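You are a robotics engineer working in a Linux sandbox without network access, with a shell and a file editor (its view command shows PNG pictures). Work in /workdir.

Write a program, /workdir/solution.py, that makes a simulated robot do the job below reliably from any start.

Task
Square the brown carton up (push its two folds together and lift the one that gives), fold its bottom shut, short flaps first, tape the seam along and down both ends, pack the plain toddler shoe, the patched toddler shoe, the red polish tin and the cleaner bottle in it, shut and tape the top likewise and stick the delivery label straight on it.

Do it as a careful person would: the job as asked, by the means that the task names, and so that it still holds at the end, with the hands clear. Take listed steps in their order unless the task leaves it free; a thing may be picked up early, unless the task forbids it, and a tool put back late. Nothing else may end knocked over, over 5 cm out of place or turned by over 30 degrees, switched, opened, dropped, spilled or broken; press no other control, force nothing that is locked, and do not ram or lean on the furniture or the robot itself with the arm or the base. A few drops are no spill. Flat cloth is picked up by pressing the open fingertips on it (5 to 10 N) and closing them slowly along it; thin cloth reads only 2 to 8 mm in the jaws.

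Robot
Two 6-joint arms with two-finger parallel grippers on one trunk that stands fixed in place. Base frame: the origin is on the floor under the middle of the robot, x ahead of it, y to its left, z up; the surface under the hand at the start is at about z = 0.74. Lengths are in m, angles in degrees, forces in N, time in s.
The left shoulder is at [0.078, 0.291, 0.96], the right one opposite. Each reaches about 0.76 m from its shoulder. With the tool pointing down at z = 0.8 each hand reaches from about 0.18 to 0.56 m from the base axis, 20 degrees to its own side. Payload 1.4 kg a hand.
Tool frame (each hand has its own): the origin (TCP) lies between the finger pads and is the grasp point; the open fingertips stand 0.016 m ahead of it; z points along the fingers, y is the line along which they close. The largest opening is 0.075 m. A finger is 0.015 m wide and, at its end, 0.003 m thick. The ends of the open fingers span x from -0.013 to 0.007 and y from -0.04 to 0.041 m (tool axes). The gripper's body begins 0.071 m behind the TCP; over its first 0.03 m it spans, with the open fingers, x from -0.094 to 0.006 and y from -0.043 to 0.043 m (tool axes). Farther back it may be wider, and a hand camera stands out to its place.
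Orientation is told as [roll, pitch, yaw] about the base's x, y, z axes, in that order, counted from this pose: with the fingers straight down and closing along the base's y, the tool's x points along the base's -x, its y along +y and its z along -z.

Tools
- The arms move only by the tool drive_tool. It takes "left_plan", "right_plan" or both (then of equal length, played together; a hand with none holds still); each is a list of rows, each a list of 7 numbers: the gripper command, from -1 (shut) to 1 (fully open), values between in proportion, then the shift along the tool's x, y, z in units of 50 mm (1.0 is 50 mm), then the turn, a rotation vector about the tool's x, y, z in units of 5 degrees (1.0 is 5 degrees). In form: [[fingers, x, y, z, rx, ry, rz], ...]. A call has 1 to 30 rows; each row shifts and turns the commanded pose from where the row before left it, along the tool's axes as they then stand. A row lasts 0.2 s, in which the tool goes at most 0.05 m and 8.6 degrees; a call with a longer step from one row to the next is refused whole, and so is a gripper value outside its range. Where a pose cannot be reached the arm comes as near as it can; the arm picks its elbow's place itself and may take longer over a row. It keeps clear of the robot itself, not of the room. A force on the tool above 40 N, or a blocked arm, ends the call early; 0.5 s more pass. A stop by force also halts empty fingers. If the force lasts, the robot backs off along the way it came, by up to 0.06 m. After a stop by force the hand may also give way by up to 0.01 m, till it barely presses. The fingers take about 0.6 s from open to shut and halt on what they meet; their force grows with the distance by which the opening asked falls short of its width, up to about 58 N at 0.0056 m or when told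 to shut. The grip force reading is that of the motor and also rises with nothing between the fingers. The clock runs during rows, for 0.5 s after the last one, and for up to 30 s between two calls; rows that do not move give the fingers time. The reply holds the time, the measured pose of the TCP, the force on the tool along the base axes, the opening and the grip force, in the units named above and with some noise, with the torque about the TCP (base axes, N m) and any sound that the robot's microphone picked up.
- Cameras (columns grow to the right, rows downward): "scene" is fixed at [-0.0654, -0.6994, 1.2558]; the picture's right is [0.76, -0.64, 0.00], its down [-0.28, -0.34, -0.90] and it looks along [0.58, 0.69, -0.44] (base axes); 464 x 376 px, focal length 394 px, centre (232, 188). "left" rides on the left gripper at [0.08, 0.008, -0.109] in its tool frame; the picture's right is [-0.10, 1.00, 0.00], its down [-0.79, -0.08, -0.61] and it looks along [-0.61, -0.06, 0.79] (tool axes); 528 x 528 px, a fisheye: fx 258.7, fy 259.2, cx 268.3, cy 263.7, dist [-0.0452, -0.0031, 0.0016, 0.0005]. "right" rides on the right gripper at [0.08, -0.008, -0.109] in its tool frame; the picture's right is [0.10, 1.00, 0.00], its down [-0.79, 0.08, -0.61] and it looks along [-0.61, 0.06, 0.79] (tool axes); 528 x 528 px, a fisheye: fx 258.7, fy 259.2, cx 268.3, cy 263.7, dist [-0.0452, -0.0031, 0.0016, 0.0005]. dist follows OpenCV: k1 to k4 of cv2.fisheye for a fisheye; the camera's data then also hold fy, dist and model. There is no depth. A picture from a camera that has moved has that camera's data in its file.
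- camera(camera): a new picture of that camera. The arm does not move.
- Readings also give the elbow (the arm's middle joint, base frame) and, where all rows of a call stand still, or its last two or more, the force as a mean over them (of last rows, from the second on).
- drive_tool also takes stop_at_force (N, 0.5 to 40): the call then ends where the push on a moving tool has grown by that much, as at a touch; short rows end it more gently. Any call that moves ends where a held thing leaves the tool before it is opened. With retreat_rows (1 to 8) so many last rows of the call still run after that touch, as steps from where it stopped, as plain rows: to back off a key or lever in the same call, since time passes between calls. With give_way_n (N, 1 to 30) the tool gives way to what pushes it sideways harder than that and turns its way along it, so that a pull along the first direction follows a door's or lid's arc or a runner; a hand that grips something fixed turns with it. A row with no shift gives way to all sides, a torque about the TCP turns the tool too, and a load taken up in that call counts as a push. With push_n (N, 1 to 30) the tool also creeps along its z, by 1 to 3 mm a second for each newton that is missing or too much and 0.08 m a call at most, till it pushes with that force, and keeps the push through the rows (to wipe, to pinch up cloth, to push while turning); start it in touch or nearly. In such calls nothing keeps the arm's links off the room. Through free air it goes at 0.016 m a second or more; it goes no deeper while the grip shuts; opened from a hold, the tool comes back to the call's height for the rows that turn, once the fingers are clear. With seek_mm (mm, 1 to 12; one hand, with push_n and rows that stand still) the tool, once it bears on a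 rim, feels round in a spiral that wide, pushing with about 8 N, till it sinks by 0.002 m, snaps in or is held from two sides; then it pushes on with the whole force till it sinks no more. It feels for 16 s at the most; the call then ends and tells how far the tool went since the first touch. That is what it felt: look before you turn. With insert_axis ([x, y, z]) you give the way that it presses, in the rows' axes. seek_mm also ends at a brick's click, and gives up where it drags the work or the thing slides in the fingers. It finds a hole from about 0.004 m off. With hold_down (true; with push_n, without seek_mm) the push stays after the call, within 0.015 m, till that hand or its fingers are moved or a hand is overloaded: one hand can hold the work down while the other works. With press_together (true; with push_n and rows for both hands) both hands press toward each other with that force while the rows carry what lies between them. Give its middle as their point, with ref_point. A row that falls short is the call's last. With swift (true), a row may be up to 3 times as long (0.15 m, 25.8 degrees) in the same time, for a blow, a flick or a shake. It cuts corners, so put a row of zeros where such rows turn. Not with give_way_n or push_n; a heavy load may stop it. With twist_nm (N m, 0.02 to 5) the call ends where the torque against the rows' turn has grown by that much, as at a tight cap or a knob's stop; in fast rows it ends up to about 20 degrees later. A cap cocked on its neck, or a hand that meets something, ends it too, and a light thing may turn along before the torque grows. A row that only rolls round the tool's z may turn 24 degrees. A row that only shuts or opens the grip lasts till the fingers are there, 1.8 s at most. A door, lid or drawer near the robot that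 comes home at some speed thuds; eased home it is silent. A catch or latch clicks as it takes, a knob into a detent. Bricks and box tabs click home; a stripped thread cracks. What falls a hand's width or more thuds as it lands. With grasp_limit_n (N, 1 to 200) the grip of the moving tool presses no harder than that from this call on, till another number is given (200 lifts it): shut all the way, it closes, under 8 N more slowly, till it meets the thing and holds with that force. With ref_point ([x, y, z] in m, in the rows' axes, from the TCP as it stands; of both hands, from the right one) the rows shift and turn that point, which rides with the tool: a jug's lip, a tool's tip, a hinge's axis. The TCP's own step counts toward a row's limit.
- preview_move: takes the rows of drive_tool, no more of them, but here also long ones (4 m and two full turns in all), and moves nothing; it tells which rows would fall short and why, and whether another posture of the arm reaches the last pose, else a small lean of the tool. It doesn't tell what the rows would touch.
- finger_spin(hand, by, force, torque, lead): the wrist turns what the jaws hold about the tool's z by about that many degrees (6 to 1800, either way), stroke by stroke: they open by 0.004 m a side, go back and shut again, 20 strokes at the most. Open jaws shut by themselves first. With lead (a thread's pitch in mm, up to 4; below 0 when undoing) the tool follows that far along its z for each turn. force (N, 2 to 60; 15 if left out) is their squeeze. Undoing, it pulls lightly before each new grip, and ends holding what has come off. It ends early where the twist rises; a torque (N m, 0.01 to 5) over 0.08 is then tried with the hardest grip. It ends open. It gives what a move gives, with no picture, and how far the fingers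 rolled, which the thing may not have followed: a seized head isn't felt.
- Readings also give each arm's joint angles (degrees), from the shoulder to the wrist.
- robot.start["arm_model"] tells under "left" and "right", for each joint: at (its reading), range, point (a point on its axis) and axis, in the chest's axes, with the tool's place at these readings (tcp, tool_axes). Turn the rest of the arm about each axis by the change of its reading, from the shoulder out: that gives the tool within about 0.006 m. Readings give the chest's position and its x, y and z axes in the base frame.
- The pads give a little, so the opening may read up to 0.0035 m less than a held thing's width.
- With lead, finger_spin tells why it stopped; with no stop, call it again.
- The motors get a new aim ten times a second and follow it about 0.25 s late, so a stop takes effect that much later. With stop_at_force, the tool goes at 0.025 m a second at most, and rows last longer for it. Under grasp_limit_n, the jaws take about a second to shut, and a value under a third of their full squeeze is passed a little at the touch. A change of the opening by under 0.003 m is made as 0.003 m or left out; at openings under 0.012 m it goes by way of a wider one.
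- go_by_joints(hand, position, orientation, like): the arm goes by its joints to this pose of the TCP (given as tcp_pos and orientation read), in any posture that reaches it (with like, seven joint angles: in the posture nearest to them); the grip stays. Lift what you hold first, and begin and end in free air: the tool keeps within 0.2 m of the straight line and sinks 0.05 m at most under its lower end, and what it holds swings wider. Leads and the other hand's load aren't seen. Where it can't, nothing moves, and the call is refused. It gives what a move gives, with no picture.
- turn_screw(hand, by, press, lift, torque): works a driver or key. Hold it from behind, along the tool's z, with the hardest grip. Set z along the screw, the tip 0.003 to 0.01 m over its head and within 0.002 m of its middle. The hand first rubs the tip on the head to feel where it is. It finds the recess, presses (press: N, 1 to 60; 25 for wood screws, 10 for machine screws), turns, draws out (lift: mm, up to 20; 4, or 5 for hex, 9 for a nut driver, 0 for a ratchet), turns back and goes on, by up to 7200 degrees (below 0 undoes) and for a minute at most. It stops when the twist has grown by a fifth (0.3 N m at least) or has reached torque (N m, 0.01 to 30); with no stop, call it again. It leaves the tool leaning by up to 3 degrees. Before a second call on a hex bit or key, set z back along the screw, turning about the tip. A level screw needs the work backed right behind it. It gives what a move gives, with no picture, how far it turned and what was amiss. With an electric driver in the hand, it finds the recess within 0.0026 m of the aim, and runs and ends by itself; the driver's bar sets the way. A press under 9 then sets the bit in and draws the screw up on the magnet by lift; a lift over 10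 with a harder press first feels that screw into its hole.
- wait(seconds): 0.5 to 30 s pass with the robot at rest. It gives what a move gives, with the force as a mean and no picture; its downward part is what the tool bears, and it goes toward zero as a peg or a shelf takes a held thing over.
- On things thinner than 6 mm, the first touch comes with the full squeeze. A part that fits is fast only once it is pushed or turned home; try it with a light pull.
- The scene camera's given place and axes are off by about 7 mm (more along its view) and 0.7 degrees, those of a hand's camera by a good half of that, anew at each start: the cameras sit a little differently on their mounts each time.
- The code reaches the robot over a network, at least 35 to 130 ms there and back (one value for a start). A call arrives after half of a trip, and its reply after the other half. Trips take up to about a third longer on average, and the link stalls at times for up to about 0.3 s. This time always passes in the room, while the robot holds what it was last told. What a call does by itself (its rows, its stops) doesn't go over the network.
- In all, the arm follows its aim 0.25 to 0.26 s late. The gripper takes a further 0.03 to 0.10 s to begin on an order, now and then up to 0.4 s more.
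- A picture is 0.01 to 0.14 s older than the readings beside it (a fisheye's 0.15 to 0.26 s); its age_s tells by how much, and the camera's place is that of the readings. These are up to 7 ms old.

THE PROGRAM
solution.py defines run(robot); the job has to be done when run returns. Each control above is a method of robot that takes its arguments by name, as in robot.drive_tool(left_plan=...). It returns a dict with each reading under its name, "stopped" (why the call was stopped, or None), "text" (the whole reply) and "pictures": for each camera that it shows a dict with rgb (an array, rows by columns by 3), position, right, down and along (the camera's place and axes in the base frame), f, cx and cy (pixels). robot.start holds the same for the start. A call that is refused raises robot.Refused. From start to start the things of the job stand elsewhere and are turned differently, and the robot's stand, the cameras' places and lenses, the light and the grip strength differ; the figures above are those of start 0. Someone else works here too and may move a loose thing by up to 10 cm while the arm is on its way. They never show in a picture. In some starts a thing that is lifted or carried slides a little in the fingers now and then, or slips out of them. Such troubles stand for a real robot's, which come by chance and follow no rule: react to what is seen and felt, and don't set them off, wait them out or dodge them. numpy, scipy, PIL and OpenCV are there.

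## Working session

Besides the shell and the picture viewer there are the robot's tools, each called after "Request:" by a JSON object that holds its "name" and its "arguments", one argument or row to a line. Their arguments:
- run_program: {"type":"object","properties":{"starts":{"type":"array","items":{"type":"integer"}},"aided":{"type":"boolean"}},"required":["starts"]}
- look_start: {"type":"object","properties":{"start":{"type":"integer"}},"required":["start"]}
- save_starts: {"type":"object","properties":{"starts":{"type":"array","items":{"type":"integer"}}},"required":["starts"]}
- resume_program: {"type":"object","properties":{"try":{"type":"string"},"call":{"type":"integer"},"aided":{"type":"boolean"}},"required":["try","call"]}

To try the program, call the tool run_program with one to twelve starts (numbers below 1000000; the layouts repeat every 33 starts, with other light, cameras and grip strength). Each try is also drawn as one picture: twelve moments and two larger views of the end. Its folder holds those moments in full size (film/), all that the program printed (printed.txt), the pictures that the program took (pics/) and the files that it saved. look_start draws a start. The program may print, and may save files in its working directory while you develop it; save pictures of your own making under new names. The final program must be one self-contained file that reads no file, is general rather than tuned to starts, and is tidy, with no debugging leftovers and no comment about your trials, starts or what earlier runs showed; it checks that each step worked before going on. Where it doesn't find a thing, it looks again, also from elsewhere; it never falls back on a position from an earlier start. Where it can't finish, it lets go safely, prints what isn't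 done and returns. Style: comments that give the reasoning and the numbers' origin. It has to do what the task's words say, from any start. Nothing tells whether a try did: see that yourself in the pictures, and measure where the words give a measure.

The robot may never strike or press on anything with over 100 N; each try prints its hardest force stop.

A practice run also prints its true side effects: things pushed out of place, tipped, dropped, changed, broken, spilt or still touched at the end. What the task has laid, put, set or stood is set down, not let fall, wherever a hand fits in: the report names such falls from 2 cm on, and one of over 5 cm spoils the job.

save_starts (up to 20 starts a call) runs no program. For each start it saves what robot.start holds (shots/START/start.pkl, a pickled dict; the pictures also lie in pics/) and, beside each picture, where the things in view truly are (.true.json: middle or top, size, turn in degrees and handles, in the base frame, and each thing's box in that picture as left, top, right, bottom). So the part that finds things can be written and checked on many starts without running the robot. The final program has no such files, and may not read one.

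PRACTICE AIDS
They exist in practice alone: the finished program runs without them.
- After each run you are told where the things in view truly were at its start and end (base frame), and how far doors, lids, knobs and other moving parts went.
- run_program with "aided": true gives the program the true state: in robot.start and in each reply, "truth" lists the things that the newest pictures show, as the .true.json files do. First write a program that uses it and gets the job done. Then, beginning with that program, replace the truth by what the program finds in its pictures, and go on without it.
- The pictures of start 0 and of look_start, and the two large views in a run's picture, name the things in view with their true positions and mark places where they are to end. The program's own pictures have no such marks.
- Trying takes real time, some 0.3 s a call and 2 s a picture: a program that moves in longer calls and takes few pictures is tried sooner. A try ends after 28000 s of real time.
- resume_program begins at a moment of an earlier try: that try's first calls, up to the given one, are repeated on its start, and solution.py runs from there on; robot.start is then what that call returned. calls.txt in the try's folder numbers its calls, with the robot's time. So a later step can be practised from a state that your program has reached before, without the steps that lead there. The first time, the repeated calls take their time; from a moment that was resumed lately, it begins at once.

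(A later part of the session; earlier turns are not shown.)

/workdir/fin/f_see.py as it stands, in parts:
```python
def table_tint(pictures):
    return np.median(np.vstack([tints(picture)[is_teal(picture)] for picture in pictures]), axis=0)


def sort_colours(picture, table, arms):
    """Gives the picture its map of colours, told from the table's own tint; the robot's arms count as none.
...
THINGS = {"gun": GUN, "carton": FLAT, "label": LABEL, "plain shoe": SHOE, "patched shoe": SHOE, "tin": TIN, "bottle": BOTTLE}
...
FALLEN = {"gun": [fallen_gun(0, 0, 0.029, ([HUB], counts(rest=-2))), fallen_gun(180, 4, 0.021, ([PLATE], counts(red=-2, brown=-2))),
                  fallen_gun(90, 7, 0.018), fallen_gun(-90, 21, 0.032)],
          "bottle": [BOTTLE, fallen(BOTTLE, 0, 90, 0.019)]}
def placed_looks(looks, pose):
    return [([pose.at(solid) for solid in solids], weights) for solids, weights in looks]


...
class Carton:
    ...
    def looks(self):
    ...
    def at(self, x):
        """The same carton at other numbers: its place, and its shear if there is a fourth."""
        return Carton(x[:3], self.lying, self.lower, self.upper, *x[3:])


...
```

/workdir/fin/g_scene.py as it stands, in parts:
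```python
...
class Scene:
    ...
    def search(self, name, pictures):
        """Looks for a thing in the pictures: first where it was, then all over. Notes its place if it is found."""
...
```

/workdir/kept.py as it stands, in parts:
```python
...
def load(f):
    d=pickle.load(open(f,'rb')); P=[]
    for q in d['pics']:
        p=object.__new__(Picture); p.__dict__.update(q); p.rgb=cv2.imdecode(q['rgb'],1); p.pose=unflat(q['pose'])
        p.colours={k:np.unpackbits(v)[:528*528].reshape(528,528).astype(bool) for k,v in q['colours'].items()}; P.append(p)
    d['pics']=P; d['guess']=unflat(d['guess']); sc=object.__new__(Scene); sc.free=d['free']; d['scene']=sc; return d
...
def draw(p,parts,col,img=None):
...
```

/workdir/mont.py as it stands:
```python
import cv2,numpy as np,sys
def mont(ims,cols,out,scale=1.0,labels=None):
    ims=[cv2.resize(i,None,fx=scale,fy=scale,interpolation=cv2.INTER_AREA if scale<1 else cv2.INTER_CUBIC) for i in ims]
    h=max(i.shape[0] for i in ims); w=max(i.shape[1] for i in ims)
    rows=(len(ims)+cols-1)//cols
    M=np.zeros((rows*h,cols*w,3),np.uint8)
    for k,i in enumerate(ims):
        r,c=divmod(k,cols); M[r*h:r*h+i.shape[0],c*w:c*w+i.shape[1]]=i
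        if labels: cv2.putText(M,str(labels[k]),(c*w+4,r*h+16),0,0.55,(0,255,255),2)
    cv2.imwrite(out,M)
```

```bash
cd /workdir && cat fin/a_kin.py fin/b_cam.py fin/c_shape.py; cat dev/drypatch.py dev/loosen_gun.py dry.py dryall.sh sum.sh ed.py kept.py
```

```text
import collections
import contextlib
import functools
import itertools
import math
import re
import numpy as np
import cv2
from scipy import ndimage, optimize, spatial
from scipy.spatial.transform import Rotation

UP = np.array([0.0, 0.0, 1.0])
TABLE_Z = 0.74
HANDS = ("left", "right")
SIDE = {"left": 1.0, "right": -1.0}
FINGERS_DOWN = np.diag([-1.0, 1.0, -1.0])  # the tool's axes at orientation [0, 0, 0]


def vec(*a):
    return np.array(a, float)


def unit(v):
    v = np.asarray(v, float)
    return v / math.sqrt(v @ v)


def cross(a, b):
    return vec(a[1] * b[2] - a[2] * b[1], a[2] * b[0] - a[0] * b[2], a[0] * b[1] - a[1] * b[0])


def cs(deg):
    return math.cos(math.radians(deg)), math.sin(math.radians(deg))


def rot(axis, deg):
    x, y, z = unit(axis)
    c, s = cs(deg)
    k = 1 - c
    return np.array([[c + x * x * k, x * y * k - z * s, x * z * k + y * s],
                     [x * y * k + z * s, c + y * y * k, y * z * k - x * s],
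                     [x * z * k - y * s, y * z * k + x * s, c + z * z * k]])


def rot_z(deg):
    return rot(UP, deg)


def wrap(deg):
    return (deg + 180.0) % 360.0 - 180.0


def heading(v):
    return math.degrees(math.atan2(v[1], v[0]))


def turn_between(r0, r1):
    """Rotation vector in degrees, in r0's axes, that takes r0 to r1."""
    return np.degrees(Rotation.from_matrix(r0.T @ r1).as_rotvec())


def from_rpy(rpy):
    return Rotation.from_euler("xyz", rpy, degrees=True).as_matrix() @ FINGERS_DOWN


def to_rpy(r):
    return Rotation.from_matrix(r @ FINGERS_DOWN).as_euler("xyz", degrees=True)


def tool_axes(z, x):
    """Tool axes with the fingers along z and the camera's side (tool x) as near to x as may be."""
    z = unit(z)
    x = unit(np.asarray(x, float) - np.dot(x, z) * z)
    return np.column_stack([x, cross(z, x), z])


# Link lengths and joint ranges, read off robot.start["arm_model"].
SHOULDER_Z, SHOULDER_R, UPPER_ARM = 0.96, 0.02, 0.264
FOREARM = (0.245, 0.06)
WRIST_LINK, HAND_LENGTH, TCP_OFFSET = 0.074, 0.1663, 0.044
JOINT_LO = vec(-148, -88, 2, -88, 2, -118)
JOINT_HI = vec(173, 118, 175, 88, 178, 118)


def arm_base(hand):
    return vec(0.06, 0.3 * SIDE[hand], SHOULDER_Z)


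def arm_frames(hand, q):
    """Points along the arm (shoulder, elbow, wrist pitch, wrist, TCP) and the tool's axes."""
    s, y = SIDE[hand], vec(0, 1, 0)
    r = rot_z(-s * q[0])
    shoulder = arm_base(hand) + r @ vec(SHOULDER_R, 0, 0)
    r = r @ rot(y, q[1])
    elbow = shoulder + r @ vec(0, 0, UPPER_ARM)
    r = r @ rot(y, q[2] - 90)
    pitch = elbow + r @ vec(FOREARM[0], 0, FOREARM[1])
    r = r @ rot(y, q[3])
    wrist = pitch + r @ vec(WRIST_LINK, 0, 0)
    r = r @ rot_z(s * (q[4] - 90)) @ rot(vec(1, 0, 0), -s * q[5])
    tcp = wrist + r @ vec(HAND_LENGTH, 0, -TCP_OFFSET)
    return [shoulder, elbow, pitch, wrist, tcp], r @ np.array([[0, 0, 1.0], [0, 1, 0], [-1, 0, 0]])


def joints_for(hand, pose):
    """Joint angles for a tool pose (elbow up, reaching forward), or None beyond the arm's length."""
    s, r = SIDE[hand], pose.r
    w = pose.p - HAND_LENGTH * r[:, 2] - TCP_OFFSET * r[:, 0] - arm_base(hand)
    yaw = math.atan2(w[1], w[0])
    c, n = math.cos(yaw), math.sin(yaw)
    local = np.array([[c, n, 0], [-n, c, 0], [0, 0, 1.0]]) @ r
    z = local[:, 2]
    pitch = math.atan2(-z[2], z[0])
    if pitch < -math.pi / 2:
        pitch += 2 * math.pi
    swing = math.asin(max(-1.0, min(1.0, z[1])))
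    out = math.hypot(w[0], w[1]) - SHOULDER_R - WRIST_LINK * math.cos(pitch)
    high = w[2] + WRIST_LINK * math.sin(pitch)
    span, fore = math.hypot(out, high), math.hypot(*FOREARM)
    bend = (span ** 2 - UPPER_ARM ** 2 - fore ** 2) / (2 * UPPER_ARM * fore)
    if abs(bend) >= 1:
        return None
    bend = math.acos(bend)
    q2 = math.atan2(out, high) - math.atan2(fore * math.sin(bend), UPPER_ARM + fore * math.cos(bend))
    q3 = bend + math.atan2(FOREARM[1], FOREARM[0])
    q4 = (pitch - q2 - q3 + 1.5 * math.pi) % (2 * math.pi) - math.pi
    below = vec(-math.sin(pitch), 0, -math.cos(pitch))
    roll = math.atan2(np.dot(cross(below, local[:, 0]), z), np.dot(below, local[:, 0]))
    return np.degrees([-s * yaw, q2, q3, q4, math.pi / 2 + s * swing, -s * roll])


def margin(hand, *poses):
    """Degrees left to the nearest joint stop in these tool poses; below 0 where one is out of reach."""
    least = 90.0
    for pose in poses:
        q = joints_for(hand, pose)
        if q is None:
            return -90.0
        least = min(least, np.min(q - JOINT_LO), np.min(JOINT_HI - q), (q[2] - 20) / 2)  # the elbow is straight at 14
    return float(least)


class Trouble(Exception):
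    """A step did not work out."""


class Pose:
    """A place and axes in the base frame; for a hand also the force that it is to press with there."""

    def __init__(self, p, r=np.eye(3), push=(0, 0, 0)):
        self.p, self.r, self.push = np.array(p, float), np.array(r, float), np.array(push, float)

    def __matmul__(self, other):
        return Pose(self.at(other.p), self.r @ other.r, self.push)

    def at(self, local):
        return np.asarray(local, float) @ self.r.T + self.p

    def local(self, points):
        return (np.asarray(points, float) - self.p) @ self.r

    def inverse(self):
        return Pose(-self.r.T @ self.p, self.r.T)

    def shifted(self, by):
        return Pose(self.p + by, self.r, self.push)

    def pressing(self, push):
        return Pose(self.p, self.r, push)

    def toward(self, other, share):
        turn = Rotation.from_rotvec(np.radians(turn_between(self.r, other.r)) * share).as_matrix()
        return Pose(self.p + (other.p - self.p) * share, self.r @ turn, self.push + (other.push - self.push) * share)


def tool_pose(hand, q):
    points, r = arm_frames(hand, q)
    return Pose(points[-1], r)


def nudged(pose, by):
    return pose @ Pose(by[:3], Rotation.from_rotvec(np.radians(by[3:])).as_matrix())


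class Arm:
    """Where an arm's hand and camera truly lie for its joint readings."""

    # The likely sizes of its errors (m and degrees): the joints' zeros, the place of its foot, the camera's mount.
    LIKELY = np.array([(0.6, 0.6, 0.6, 1.8, 1.8, 1.8), (0.0045, 0.0045, 0.0015, 0.3, 0.3, 0.01), (0.0035,) * 3 + (0.3,) * 3])

    def __init__(self, hand, mount, errors=np.zeros((3, 6))):
        foot = Pose(arm_base(hand))
        self.hand, self.zeros, self.mount = hand, errors[0], nudged(mount, errors[2])
        # Pictures of the table show the feet 1.2 mm low and leaning back by 0.85 degrees on average.
        self.stand = nudged(foot, errors[1] + vec(0, 0, -0.0012, 0, -0.85, 0)) @ foot.inverse()

    def unread(self, q):
        """What the readings leave out: the zeros, and half a degree of droop in a level wrist."""
        return self.zeros + vec(0, 0, 0, 0.5 * cs(q[1] + q[2] + q[3] - 90)[0], 0, 0)

    def pose(self, q):
        return self.stand @ tool_pose(self.hand, q + self.unread(q))

    def readings(self, pose):
        q = joints_for(self.hand, self.stand.inverse() @ pose)
        return None if q is None else q - self.unread(q)


class Picture:
    """A hand camera's fisheye picture with its lens and pose: maps between pixels and places."""

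    def __init__(self, data):
        self.rgb = np.asarray(data["rgb"])
        u, _, vt = np.linalg.svd(np.column_stack([data["right"], data["down"], data["along"]]))
        self.pose = Pose(data["position"], u @ vt)
        self.f = vec(data["f"], data["fy"])
        self.c = vec(data["cx"], data["cy"]) - 0.5  # the pixels' middles lie on whole numbers here
        self.angles = np.linspace(0, 1.6, 400)
        self.radii = self.angles * (1 + sum(k * self.angles ** (2 * i + 2) for i, k in enumerate(data["dist"])))

    def pixels(self, points):
        q = self.pose.local(points)
        out = np.maximum(np.hypot(q[..., :1], q[..., 1:2]), 1e-12)
        return q[..., :2] / out * np.interp(np.arctan2(out, q[..., 2:]), self.angles, self.radii) * self.f + self.c

    def rays(self, pixels):
        q = (np.asarray(pixels, float) - self.c) / self.f
        out = np.maximum(np.hypot(q[..., :1], q[..., 1:]), 1e-12)
        angle = np.interp(out, self.radii, self.angles)
        return np.concatenate([q / out * np.sin(angle), np.cos(angle)], axis=-1) @ self.pose.r.T

    def sample(self, image, points):
        """The values of an image of this picture's size where the points show in it."""
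        at = self.pixels(points).astype(np.float32)
        return cv2.remap(image, at[..., 0], at[..., 1], cv2.INTER_LINEAR)


def line_of_balls(a, b, radius, step=None):
    count = 2 + int(np.linalg.norm(np.subtract(b, a)) / (step or radius))
    balls = np.full((count, 4), radius)
    balls[:, :3] = a + np.arange(count)[:, None] / (count - 1) * np.subtract(b, a)
    return balls


@functools.lru_cache
def finger_balls(opening):
    """The two fingers, as balls (x, y, z, radius) in the tool frame. Each is a wedge, measured in the pictures."""
    balls = []
    for z, back, front, thick in ((0.0145, -0.007, 0.0, 0.003), (0.007, -0.014, 0.001, 0.0045), (0.0, -0.021, 0.002, 0.006),
                                  (-0.01, -0.031, 0.004, 0.008), (-0.02, -0.041, 0.005, 0.011),
                                  (-0.03, -0.051, 0.006, 0.015), (-0.04, -0.062, 0.008, 0.02), (-0.053, -0.09, 0.01, 0.026)):
        for side in (-1, 1):
            y = side * (opening + thick) / 2
            balls.append(line_of_balls((back + thick / 2, y, z), (front - thick / 2, y, z), thick / 2, 0.012))
    return np.vstack(balls)


BODY_BALLS = np.vstack([line_of_balls((-0.088, y, -0.078), (-0.002, y, -0.078), 0.014, 0.018) for y in (-0.033, -0.011, 0.011, 0.033)]
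                       + [line_of_balls((-0.044, 0, -0.11), (-0.044, 0, -0.175), 0.03, 0.02),  # the gripper's motor
                          line_of_balls((-0.01, 0, -0.11), (0.07, 0, -0.12), 0.008, 0.015), [[0.08, 0, -0.12, 0.02]]])  # camera


def placed(pose, balls):
    return np.column_stack([pose.at(balls[:, :3]), balls[:, 3]])


def balls_at(hand, q, opening, held=np.zeros((0, 4))):
    """The arm from the elbow on, the hand and what it holds, at joint angles q, in the base frame."""
    (shoulder, elbow, pitch, wrist, tcp), r = arm_frames(hand, q)
    motor = wrist + 0.06 * cross(unit(wrist - pitch), unit(cross(UP, shoulder - arm_base(hand))))
    return np.vstack([placed(Pose(tcp, r), np.vstack([finger_balls(round(opening, 3)), BODY_BALLS, held])),
                      line_of_balls(elbow, pitch, 0.04), line_of_balls(pitch, motor, 0.033), line_of_balls(wrist, motor, 0.032)])


def hand_balls(hand, pose, opening, *held):
    return balls_at(hand, joints_for(hand, pose), opening, *held)


def gap_between(a, b):
    return float(np.min(spatial.distance.cdist(a[:, :3], b[:, :3]) - a[:, 3:] - b[:, 3]))


def gap_to_block(balls, block, half):
    out = np.abs(block.local(balls[:, :3])) - half
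    return float(np.min(np.linalg.norm(np.maximum(out, 0), axis=1) + np.minimum(out.max(axis=1), 0) - balls[:, 3]))


def block_balls(block, half):
    """Balls that fill a box."""
    radius = max(min(half), 0.012)
    spans = [np.linspace(-1, 1, 2 + int(1.5 * (h - radius) / radius)) * (h - radius) if h > radius else (0,) for h in half]
    return np.array([(*block.at(middle), radius) for middle in itertools.product(*spans)])

see_label = lambda scene, frame: Pose((0, 0, 0))

_check_gun, _once = check_gun, []
def check_gun(scene):
    if not _once:
        _once.append(1); rig = scene.rig; back = rig.goal["right"]
        rig.travel("right", (scene.rest @ GUN_WORK.pose).shifted(0.2 * UP), speed=0.15)
        rig.fingers(rows=10, force=14, right=0); rig.fingers(rows=7, force=200, right=0)
        rig.travel("right", back, speed=0.15); rig.settle("right")
    _check_gun(scene)
# dry run of solution.py against an ideal robot, with the perception taken out: dry.py [state files or run dirs]
import pickle,sys,os,glob,time,numpy as np
src=open('/workdir/solution.py').read(); start0=pickle.load(open('/workdir/shots/0/start.pkl','rb'))
for m in ("the fingertips have slipped off a fold","the fold has not risen with the fingers","the strip of tape is not whole","the carton does not stand firm against the roller","the long flaps have not gone down"): src=src.replace('raise Trouble("%s")'%m,'pass')
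src=src.replace('if not rig.heard["rip"]:','if 0:').replace('if up < lid - 0.006:','if beyond > 0:')
def one(R,tag,full=True):
    os.makedirs('/tmp/dry/'+tag,exist_ok=True); os.chdir('/tmp/dry/'+tag); t0=time.time()
    ns={}; exec(compile(src,'/workdir/solution.py','exec'),ns); g=type('G',(),{})(); g.__dict__=ns
    if R: ns['RESUME']=R
    ns['DRY']=ns['HALT']=True; ns['print']=lambda *a,**k: (print(*a,**k) if k else None); ns.pop('dev_end',None)
    old=g.unflat(pickle.loads(g.zlib.decompress(ns['RESUME'][2])))
    class Fake:
        class Refused(Exception): pass
        def __init__(s): s.r=dict(start0,text='',stopped=None,truth=None); s.P=dict(old.rig.aim); s.show(); s.start=s.r
        def show(s):
            for h in g.HANDS: s.r[h+'_tcp_pos']=s.P[h].p; s.r[h+'_orientation']=g.to_rpy(s.P[h].r)
            return s.r
        def camera(s,**k): return s.r
        def wait(s,**k): return s.r
        def go_by_joints(s,**k): return s.r
        def drive_tool(s,**k):
            s.r=dict(s.r)
            for h in g.HANDS:
                for row in k.get(h+'_plan',[]):
                    row=np.array(row); assert np.linalg.norm(row[1:4])<=1 and np.linalg.norm(row[4:])<=8.6/5,row
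                    s.P[h]=s.P[h]@g.Pose(row[1:4]*0.05,g.Rotation.from_rotvec(np.radians(row[4:]*5)).as_matrix()); s.r[h+'_opening']=(row[0]+1)*0.0375
            return s.show()
    g.Scene.look=lambda s,h: None; g.Scene.search=lambda s,n,p: s.put(n,s.places[n]) or True; g.Scene.fit_carton=lambda s,p,c,*a,**k: (c,1.0)
    ns['seen_in_carton']=lambda *a: True; ns['check_gun']=ns['check_grip']=ns['check_flap']=lambda *a: None; ns['feel_table']=lambda *a: 0.0
    exec(open('/workdir/dev/drypatch.py').read(),ns)
    cmd=g.Rig._command; over={}
    def command(s,h,goal):
        q=s.arms[h].readings(goal)
        if q is not None:
            o=max(np.max(g.JOINT_LO-q),np.max(q-g.JOINT_HI))
            if o>0: k=list(ns['STATES'].values())[-1][1]; over[k,h[0]]=max(over.get((k,h[0]),0),round(o,1))
        return cmd(s,h,goal)
    g.Rig._command=command
    play=g.Rig._play; near={}
    def _play(s,aims,o):
        r=play(s,aims,o); gap=g.gap_between(*[s.balls(h) for h in g.HANDS])
        if gap<0.012: k=list(ns['STATES'].values())[-1][1]; near[k]=min(near.get(k,99),round(1000*gap))
        return r
    g.Rig._play=_play
    try: g.run(Fake())
    except Exception: import traceback; traceback.print_exc(limit=-3)
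    L=open('log.txt').read().split('\n'); step='';low=[]
    for l in L:
        if l.startswith('=='): step=l.split()[1]
        if l.startswith('   best') and float(l.split()[-1])<0.5: low.append(step+':'+l[8:])
        if l.startswith('TROUBLE'): low.append(step+':'+l)
    print(tag,'dry to step',step,'%.0fs'%(time.time()-t0),'over',' '.join('%d%s:%g'%(*k,v) for k,v in over.items()),'near',near,'|'.join(low),flush=True)
if __name__=='__main__':
    if len(sys.argv)==1: one(None,'resume')
    for f in sys.argv[1:]:
        f=os.path.join('/workdir',f); S=pickle.load(open(f if f.endswith('.pkl') else f+'/states.pkl','rb'))
        one([v for v in S.values() if v[1]==1][0],os.path.basename(f).replace('.pkl',''))
#!/bin/bash
cd /workdir; ls ${@:-st/*.pkl} | xargs -P2 -n1 python3 dry.py | sort -n | cut -c1-230
#!/bin/bash
# sum.sh runprefix: troubles, moves and end checks of each start
cd /workdir; for r in runs/$1*; do echo "$r $(grep '^==' $r/log.txt | tail -1 | cut -c1-50)"; awk '/^==/{n=$2} /TROUBLE|MOVED|^   tape|^   label|!.*(thud|leant|crack)/{print n": "$0}' $r/log.txt | sed -E 's/  +/ /g; s/\b0\././g; s/[LR]\[[^!]*//; s/; the commanded pose is now the measured one//; s/ wall \[.*//' | cut -c1-${W:-170}; done
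def sub(f,a,b,n=1):
    f=f if '/' in f else __import__('glob').glob('/workdir/fin/'+f+'_*.py')[0]
    s=open(f).read(); assert s.count(a)>=1,(f,a); assert n==0 or s.count(a)==1,('many',f,a); open(f,'w').write(s.replace(a,b))
def cut(f,a,b,new):
    """replace from the start of a up to (not including) b"""
    f=f if '/' in f else __import__('glob').glob('/workdir/fin/'+f+'_*.py')[0]
    s=open(f).read(); assert s.count(a)==1,(f,a,s.count(a)); i=s.index(a); j=s.index(b,i+1) if b else len(s); open(f,'w').write(s[:i]+new+s[j:])
# kept.py: load fits saved by keep(); draw overlays
import glob,pickle,sys,os
from mont import mont
src=''.join(open(f).read() for f in sorted(glob.glob('/workdir/fin/[a-z]_*.py')))
spy=open('/workdir/dev/spy.py').read().replace('open("log.txt", "w")','open("/dev/null","w")')
exec(src+spy); DRY=True
def load(f):
    d=pickle.load(open(f,'rb')); P=[]
    for q in d['pics']:
        p=object.__new__(Picture); p.__dict__.update(q); p.rgb=cv2.imdecode(q['rgb'],1); p.pose=unflat(q['pose'])
        p.colours={k:np.unpackbits(v)[:528*528].reshape(528,528).astype(bool) for k,v in q['colours'].items()}; P.append(p)
    d['pics']=P; d['guess']=unflat(d['guess']); sc=object.__new__(Scene); sc.free=d['free']; d['scene']=sc; return d
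def true_carton(d):
    T=d['truth']; g=d['guess']
    if 'brown carton' not in T: return None
    th=next((T[n]['now'] for n in('left wall','right wall') if n in T),None)
    if th is None and 'back wall' in T: th=180-T['back wall']['now']
    f=T['brown carton']; c=np.array(f['centre'][:2])
    if 'back wall' in T: mid=(c+T['back wall']['centre'][:2])/2
    else: return None
    return vec(*mid, f['yaw']+180*round((g.place[2]-f['yaw'])/180), 90-th)
def draw(p,parts,col,img=None):
    img=p.rgb[...,::-1].copy() if img is None else img
    for solids,_ in parts:
        for s in solids:
            try: h=spatial.ConvexHull(s,qhull_options='QJ')
            except Exception: continue
            E={tuple(sorted(e)) for t in h.simplices for e in itertools.combinations(t,2)} if len(s)>8 else [(i,j) for i in range(len(s)) for j in range(i) if bin(i^j).count('1')==1]
            for i,j in E: cv2.polylines(img,[np.round(16*p.pixels(np.linspace(s[i],s[j],8))).astype(np.int32)],False,col,1,cv2.LINE_AA,4)
    return img
def classes(p):
    img=np.zeros((528,528,3),np.uint8)
    for k,c in dict(teal=(120,120,0),brown=(40,110,190),red=(0,0,255),green=(0,255,0),white=(255,255,255)).items(): img[p.colours[k]]=c
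    img[~p.colours['shown']]=60
    return img
```

```bash
cd /workdir && head -30 fin/f_see.py | head -5; cat fin/e_calib.py; cat lg.sh; ls runs | tail -30
```

```text
def table_tint(pictures):
    return np.median(np.vstack([tints(picture)[is_teal(picture)] for picture in pictures]), axis=0)



MAP_X, MAP_Y = (0.08, 0.92), (-0.95, 0.6)  # the part of the table's plane that is looked at


def table_grid(step):
    """Places on the table's plane: rows run along x, columns along y."""
    x, y = np.meshgrid(np.arange(*MAP_X, step), np.arange(*MAP_Y, step), indexing="ij")
    return np.stack([x, y, np.full_like(x, TABLE_Z)], axis=-1)


def tints(picture):
    """log(red / green) and log(blue / green) of each pixel: they hardly change with light and shade."""
    rgb = np.log(cv2.GaussianBlur(picture.rgb.astype(np.float32), (0, 0), 0.7) + 2)
    return rgb[..., 0::2] - rgb[..., 1:2]


def is_teal(picture):
    """The table's paint, loosely: about 0.7 of red and 0.93 of blue to its green, whatever the colour cast."""
    tint = tints(picture)
    return (tint[..., 0] < -0.2) & (tint[..., 1] > -0.25) & (picture.rgb[..., 1] > 25)


def table_marks(picture):
    """The scuffs in the table's paint, seen as from straight above: their places and SIFT descriptors."""
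    grid = table_grid(0.001)
    paint = picture.sample(is_teal(picture).astype(np.uint8), grid)
    paint = cv2.erode(cv2.morphologyEx(paint, cv2.MORPH_CLOSE, np.ones((25, 25))), np.ones((15, 15)))
    paint &= np.linalg.norm(grid - picture.pose.p, axis=-1) < 0.6  # farther off, a scuff is a blur
    scuffs = np.clip((picture.sample(tints(picture)[..., 0], grid) + 0.8) * 200, 0, 255).astype(np.uint8)
    sift = cv2.SIFT_create(contrastThreshold=0.012, edgeThreshold=20)
    spots = list({k.pt: cv2.KeyPoint(*k.pt, k.size, 0, k.response, k.octave)
                  for k in sift.detect(scuffs, paint) if k.size < 16}.values())
    if len(spots) < 8:
        return None
    spots, looks = sift.compute(scuffs, spots)
    return grid[0, 0] + 0.001 * np.array([(k.pt[1], k.pt[0], 0) for k in spots]), looks


def shared_marks(pictures):
    """Marks that two pictures share: both pictures' numbers, and the ray to the mark in each camera's axes."""
    marks = [table_marks(picture) for picture in pictures]
    pairs, rays = [], []
    for i, j in itertools.combinations([i for i, m in enumerate(marks) if m], 2):
        unlike = spatial.distance.cdist(marks[i][1], marks[j][1])
        unlike[spatial.distance.cdist(marks[i][0], marks[j][0]) > 0.1] = 1e4  # 6 degrees at 0.4 m, twice over
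        best, second = np.sort(unlike, axis=1)[:, :2].T
        sure = (best < 0.8 * second) & (best < 250)
        a, b = marks[i][0][sure], marks[j][0][unlike.argmin(axis=1)[sure]]
        agree = cv2.findHomography(a[:, :2], b[:, :2], cv2.RANSAC, 0.002)[1] if len(a) >= 8 else None
        if agree is not None and agree.sum() >= 8:
            for k in np.random.default_rng(0).permutation(np.flatnonzero(agree))[:25]:
                pairs.append((i, j))
                rays.append((pictures[i].pose.local(a[k]), pictures[j].pose.local(b[k])))
    return np.array(pairs), np.array(rays)


def calibrate(shots, mounts):
    """Finds how both arms and their cameras truly lie, from pictures of the table, and returns them as Arms.

    A shot is (hand, joint readings, picture). The rays to a mark have to meet on the table. Each unknown is
    counted in its likely size; each picture may be off by 0.8 mm and 0.15 degrees of play in the gears.
    The pictures get their true poses.
    """
    pairs, rays = shared_marks([picture for _, _, picture in shots])
    seen = np.bincount(pairs.ravel().astype(int), minlength=len(shots))
    if min(sum(n > 0 for n, shot in zip(seen, shots) if shot[0] == h) for h in HANDS) < 5:
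        raise Trouble("too few marks on the table to calibrate by")
    sizes = np.vstack([Arm.LIKELY, Arm.LIKELY, np.tile(np.repeat((0.0008, 0.15), 3), (len(shots), 1))]).ravel()

    def model(x):
        x = (x * sizes).reshape(-1, 6)
        arms = {h: Arm(h, mounts[h], x[3 * i:3 * i + 3]) for i, h in enumerate(HANDS)}
        return arms, [nudged(arms[h].pose(q) @ arms[h].mount, play) for (h, q, _), play in zip(shots, x[6:])]

    def misses(x):
        poses = model(x)[1]
        eyes, axes = np.array([p.p for p in poses])[pairs], np.array([p.r for p in poses])[pairs]
        ways = np.einsum("...ij,...j", axes, rays)
        sights = ways * (TABLE_Z - eyes[..., 2:]) / ways[..., 2:]
        apart = (eyes + sights)[:, 0, :2] - (eyes + sights)[:, 1, :2]
        # A mark is good to 2 mrad, more on a slanting ray.
        return (apart / (0.002 * np.mean(np.sum(sights ** 2, axis=-1) / -sights[..., 2], axis=1))[:, None]).ravel()

    x = np.zeros(len(sizes))
    for turn, tolerance in enumerate((100, 20, 6, 3, 2, 2, 2, 2)):
        miss = misses(x)
        if turn in (0, 1, 4):
            slopes = np.column_stack([(misses(x + 0.01 * step) - miss) / 0.01 for step in np.eye(len(x))])
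        weighed = slopes.T / (1 + (miss / tolerance) ** 2)
        x = x - np.linalg.solve(weighed @ slopes + np.eye(len(x)), weighed @ miss + x)
    arms, poses = model(x)
    log("calibrate", len(pairs), seen, "miss", np.median(abs(miss)).round(2), "play", np.sqrt(np.mean(x[36:] ** 2)).round(2), "errors", np.sqrt(np.mean(x[:36] ** 2)).round(2))
    for (_, _, picture), pose in zip(shots, poses):
        picture.pose = pose
    return arms
#!/bin/bash
# lg.sh [run] [first step] [last step]: compact log; A=1 shows every call
r=$(ls -d runs/${1:-}* | tail -n 1); echo $r
awk -v a=${2:-0} -v b=${3:-99} '/^==/{n=$2} n>=a&&n<=b' $r/log.txt | { [ -n "$A" ] && cat || grep -vE '^#[0-9]+( [LR]\[[^!]*| cam [a-z]+ *|)$'; } | sed -E 's/  +/ /g; s/heard: //; s/\b0\././g' | grep -vE "${X:-^zzz}" | cut -c1-${W:-190}
101_start23
101_start24
101_start25
101_start3
101_start9
102_start3
103_start3
104_start3
105_start21
105_start24
105_start26
105_start27
105_start28
105_start29
105_start3
105_start30
105_start31
105_start32
105_start9
106_start26
107_start21
107_start24
107_start27
107_start28
107_start29
107_start3
107_start30
107_start31
107_start32
107_start9
```

```bash
cd /workdir && cat > t_fall.py <<'EOF'
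exec(open('kept.py').read())
import time
class R: blocks={}
def prep(d):
    P=d['pics']; t=table_tint(P)
    for p in P:
        shown=p.colours['shown']; sort_colours(p,t,np.array([[5,5,5,0.01]])); p.colours['shown']=shown
        for k in ('white','paper','dark','paint'): p.colours[k]&=shown
    sc=d['scene']; sc.rig=R(); sc.rig.blocks={}; sc.places={}; sc.shapes=dict(THINGS); sc.dropped={'gun'}
    return sc,P
log=print
imgs=[]
for f in sys.argv[1:]:
    d=load(f); sc,P=prep(d); SPY=type('S',(),dict(now=d['truth']))()
    T=d['truth'].get('red tape gun'); print(f,len(P),T and {k:T[k] for k in T if k in('centre','yaw','tilt','handles','size')})
    t0=time.time(); ALL=FALLEN['gun']; res=[]
    for sh in ALL:
        FALLEN['gun']=[sh]; sc.dropped={'gun'}; sc.places={}; sc.search('gun',P)
    FALLEN['gun']=ALL; sc.dropped={'gun'}; sc.places={}; log=lambda *a:None; t0=time.time(); ok=sc.search('gun',P); log=print; print(ok,'%.1fs'%(time.time()-t0))
    for p in P[:2]:
        img=draw(p,placed_looks(sc.shapes['gun'].looks[:1],sc.at('gun')),(0,255,255)) if ok else p.rgb[...,::-1].copy()
        imgs.append(img)
n=4; imgs+=[np.zeros_like(imgs[0])]*(-len(imgs)%n)
cv2.imwrite('v/m1.png',cv2.resize(np.vstack([np.hstack(imgs[i:i+n]) for i in range(0,len(imgs),n)]),None,fx=.85,fy=.85,interpolation=cv2.INTER_AREA))
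EOF
ls runs/107_start30/fit_*gun.pkl runs/101_start21/fit_*_gun.pkl runs/107_start3/fit_*_gun.pkl | tr '\n' ' '; python3 t_fall.py runs/107_start30/fit_{380,384,390}_gun.pkl runs/101_start21/fit_{312,322}_gun.pkl runs/107_start3/fit_{263,346}_gun.pkl
```

```text
runs/101_start21/fit_059_gun.pkl runs/101_start21/fit_064_gun.pkl runs/101_start21/fit_240_gun.pkl runs/101_start21/fit_245_gun.pkl runs/101_start21/fit_309_gun.pkl runs/101_start21/fit_312_gun.pkl runs/101_start21/fit_316_gun.pkl runs/101_start21/fit_319_gun.pkl runs/101_start21/fit_322_gun.pkl runs/101_start21/fit_399_gun.pkl runs/101_start21/fit_402_gun.pkl runs/101_start21/fit_406_gun.pkl runs/101_start21/fit_409_gun.pkl runs/101_start21/fit_412_gun.pkl runs/101_start21/fit_429_gun.pkl runs/101_start21/fit_432_gun.pkl runs/101_start21/fit_435_gun.pkl runs/101_start21/fit_438_gun.pkl runs/101_start21/fit_441_gun.pkl runs/101_start21/fit_479_gun.pkl runs/101_start21/fit_482_gun.pkl runs/101_start21/fit_485_gun.pkl runs/101_start21/fit_488_gun.pkl runs/101_start21/fit_491_gun.pkl runs/101_start21/fit_529_gun.pkl runs/101_start21/fit_532_gun.pkl runs/101_start21/fit_535_gun.pkl runs/101_start21/fit_538_gun.pkl runs/101_start21/fit_541_gun.pkl runs/107_start3/fit_062_gun.pkl runs/107_start3/fit_067_gun.pkl runs/107_start3/fit_232_gun.pkl runs/107_start3/fit_237_gun.pkl runs/107_start3/fit_258_gun.pkl runs/107_start3/fit_263_gun.pkl runs/107_start3/fit_268_gun.pkl runs/107_start3/fit_285_gun.pkl runs/107_start3/fit_346_gun.pkl runs/107_start3/fit_351_gun.pkl runs/107_start3/fit_372_gun.pkl runs/107_start3/fit_388_gun.pkl runs/107_start3/fit_404_gun.pkl runs/107_start3/fit_420_gun.pkl runs/107_start30/fit_062_gun.pkl runs/107_start30/fit_067_gun.pkl runs/107_start30/fit_269_gun.pkl runs/107_start30/fit_274_gun.pkl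 runs/107_start30/fit_282_held_gun.pkl runs/107_start30/fit_377_gun.pkl runs/107_start30/fit_380_gun.pkl runs/107_start30/fit_384_gun.pkl runs/107_start30/fit_387_gun.pkl runs/107_start30/fit_390_gun.pkl runs/107_start30/fit_467_gun.pkl runs/107_start30/fit_470_gun.pkl runs/107_start30/fit_474_gun.pkl runs/107_start30/fit_477_gun.pkl runs/107_start30/fit_480_gun.pkl runs/107_start30/fit_557_gun.pkl runs/107_start30/fit_560_gun.pkl runs/107_start30/fit_564_gun.pkl runs/107_start30/fit_567_gun.pkl runs/107_start30/fit_570_gun.pkl runs/107_start30/fit_608_gun.pkl runs/107_start30/fit_624_gun.pkl runs/107_start30/fit_640_gun.pkl runs/107_start30/fit_656_gun.pkl runs/107_start30/fit_380_gun.pkl 2 None
   search gun 0.562 -0.661 296 q1.73 
   search gun 0.575 -0.657 318 q1.73 [ 0.1  0.  -1. ]
   search gun 0.571 -0.665 312 q2.26 [0.1 1.  0. ]
   search gun 0.569 -0.660 313 q2.45 [ 0.4 -0.9  0. ]
True 3.4s
runs/107_start30/fit_384_gun.pkl 3 None
   search gun 0.562 -0.661 296 q1.73 
   search gun 0.575 -0.657 318 q1.74 [ 0.1  0.  -1. ]
   search gun 0.571 -0.665 312 q2.26 [0.1 1.  0. ]
   search gun 0.570 -0.662 312 q2.38 [ 0.4 -0.9  0. ]
True 4.4s
runs/107_start30/fit_390_gun.pkl 5 {'centre': [0.474, -0.539, 0.767], 'size': [0.307, 0.125, 0.058], 'yaw': 135.0, 'tilt': 176, 'handles': [[0.529, -0.617, 0.761]]}
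   search gun 0.562 -0.659 295 off 33 -42 160 tilt 176 q1.73 
   search gun 0.443 0.303 191 off -86 920 56 tilt 176 q1.05 [ 0.1  0.  -1. ]
   search gun 0.572 -0.664 312 off 43 -47 178 tilt 176 q2.32 [0.1 1.  0. ]
   search gun 0.566 -0.656 312 off 37 -39 178 tilt 176 q2.30 [ 0.4 -0.9  0. ]
True 7.0s
runs/101_start21/fit_312_gun.pkl 2 {'centre': [0.674, -0.4, 0.789], 'size': [0.307, 0.125, 0.058], 'yaw': 135.0, 'tilt': 90, 'handles': [[0.739, -0.467, 0.772]]}
   search gun 0.540 -0.737 305 off -199 -270 170 tilt 90 q0.00 
   search gun 0.791 -0.464 394 off 52 3 -101 tilt 90 q0.93 [ 0.1  0.  -1. ]
   search gun 0.772 -0.451 88 off 33 16 -48 tilt 90 q0.78 [0.1 1.  0. ]
   search gun 0.738 -0.468 131 off -1 -1 -4 tilt 90 q0.93 [ 0.4 -0.9  0. ]
True 3.3s
runs/101_start21/fit_322_gun.pkl 5 {'centre': [0.674, -0.4, 0.789], 'size': [0.307, 0.125, 0.058], 'yaw': 135.0, 'tilt': 90, 'handles': [[0.739, -0.467, 0.772]]}
   search gun 0.533 -0.736 272 off -206 -269 138 tilt 90 q1.73 
   search gun 0.278 0.081 258 off -461 548 122 tilt 90 q0.67 [ 0.1  0.  -1. ]
   search gun 0.317 -0.036 -45 off -422 431 -180 tilt 90 q0.34 [0.1 1.  0. ]
   search gun 0.541 -0.740 302 off -198 -273 168 tilt 90 q2.65 [ 0.4 -0.9  0. ]
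True 7.9s
runs/107_start3/fit_263_gun.pkl 1 {'centre': [0.411, -0.577, 0.769], 'size': [0.307, 0.125, 0.058], 'yaw': 53.0, 'tilt': 0, 'handles': [[0.368, -0.662, 0.769]]}
   search gun 0.383 -0.657 52 off 15 5 -1 q1.35 
   search gun 0.381 -0.652 52 off 13 10 -0 q0.31 [ 0.1  0.  -1. ]
   search gun 0.373 -0.663 44 off 5 -1 -9 q1.32 [0.1 1.  0. ]
   search gun 0.383 -0.665 42 off 15 -3 -10 q1.46 [ 0.4 -0.9  0. ]
True 2.0s
runs/107_start3/fit_346_gun.pkl 1 {'centre': [0.411, -0.577, 0.769], 'size': [0.307, 0.125, 0.058], 'yaw': 53.0, 'tilt': 0, 'handles': [[0.368, -0.662, 0.769]]}
   search gun 0.437 -0.562 255 off 69 100 -158 q0.90 
   search gun 0.439 -0.667 322 off 71 -5 -90 q2.38 [ 0.1  0.  -1. ]
   search gun 0.439 -0.667 325 off 71 -5 -88 q2.66 [0.1 1.  0. ]
   search gun 0.435 -0.560 251 off 67 102 -162 q1.88 [ 0.4 -0.9  0. ]
True 3.1s
```

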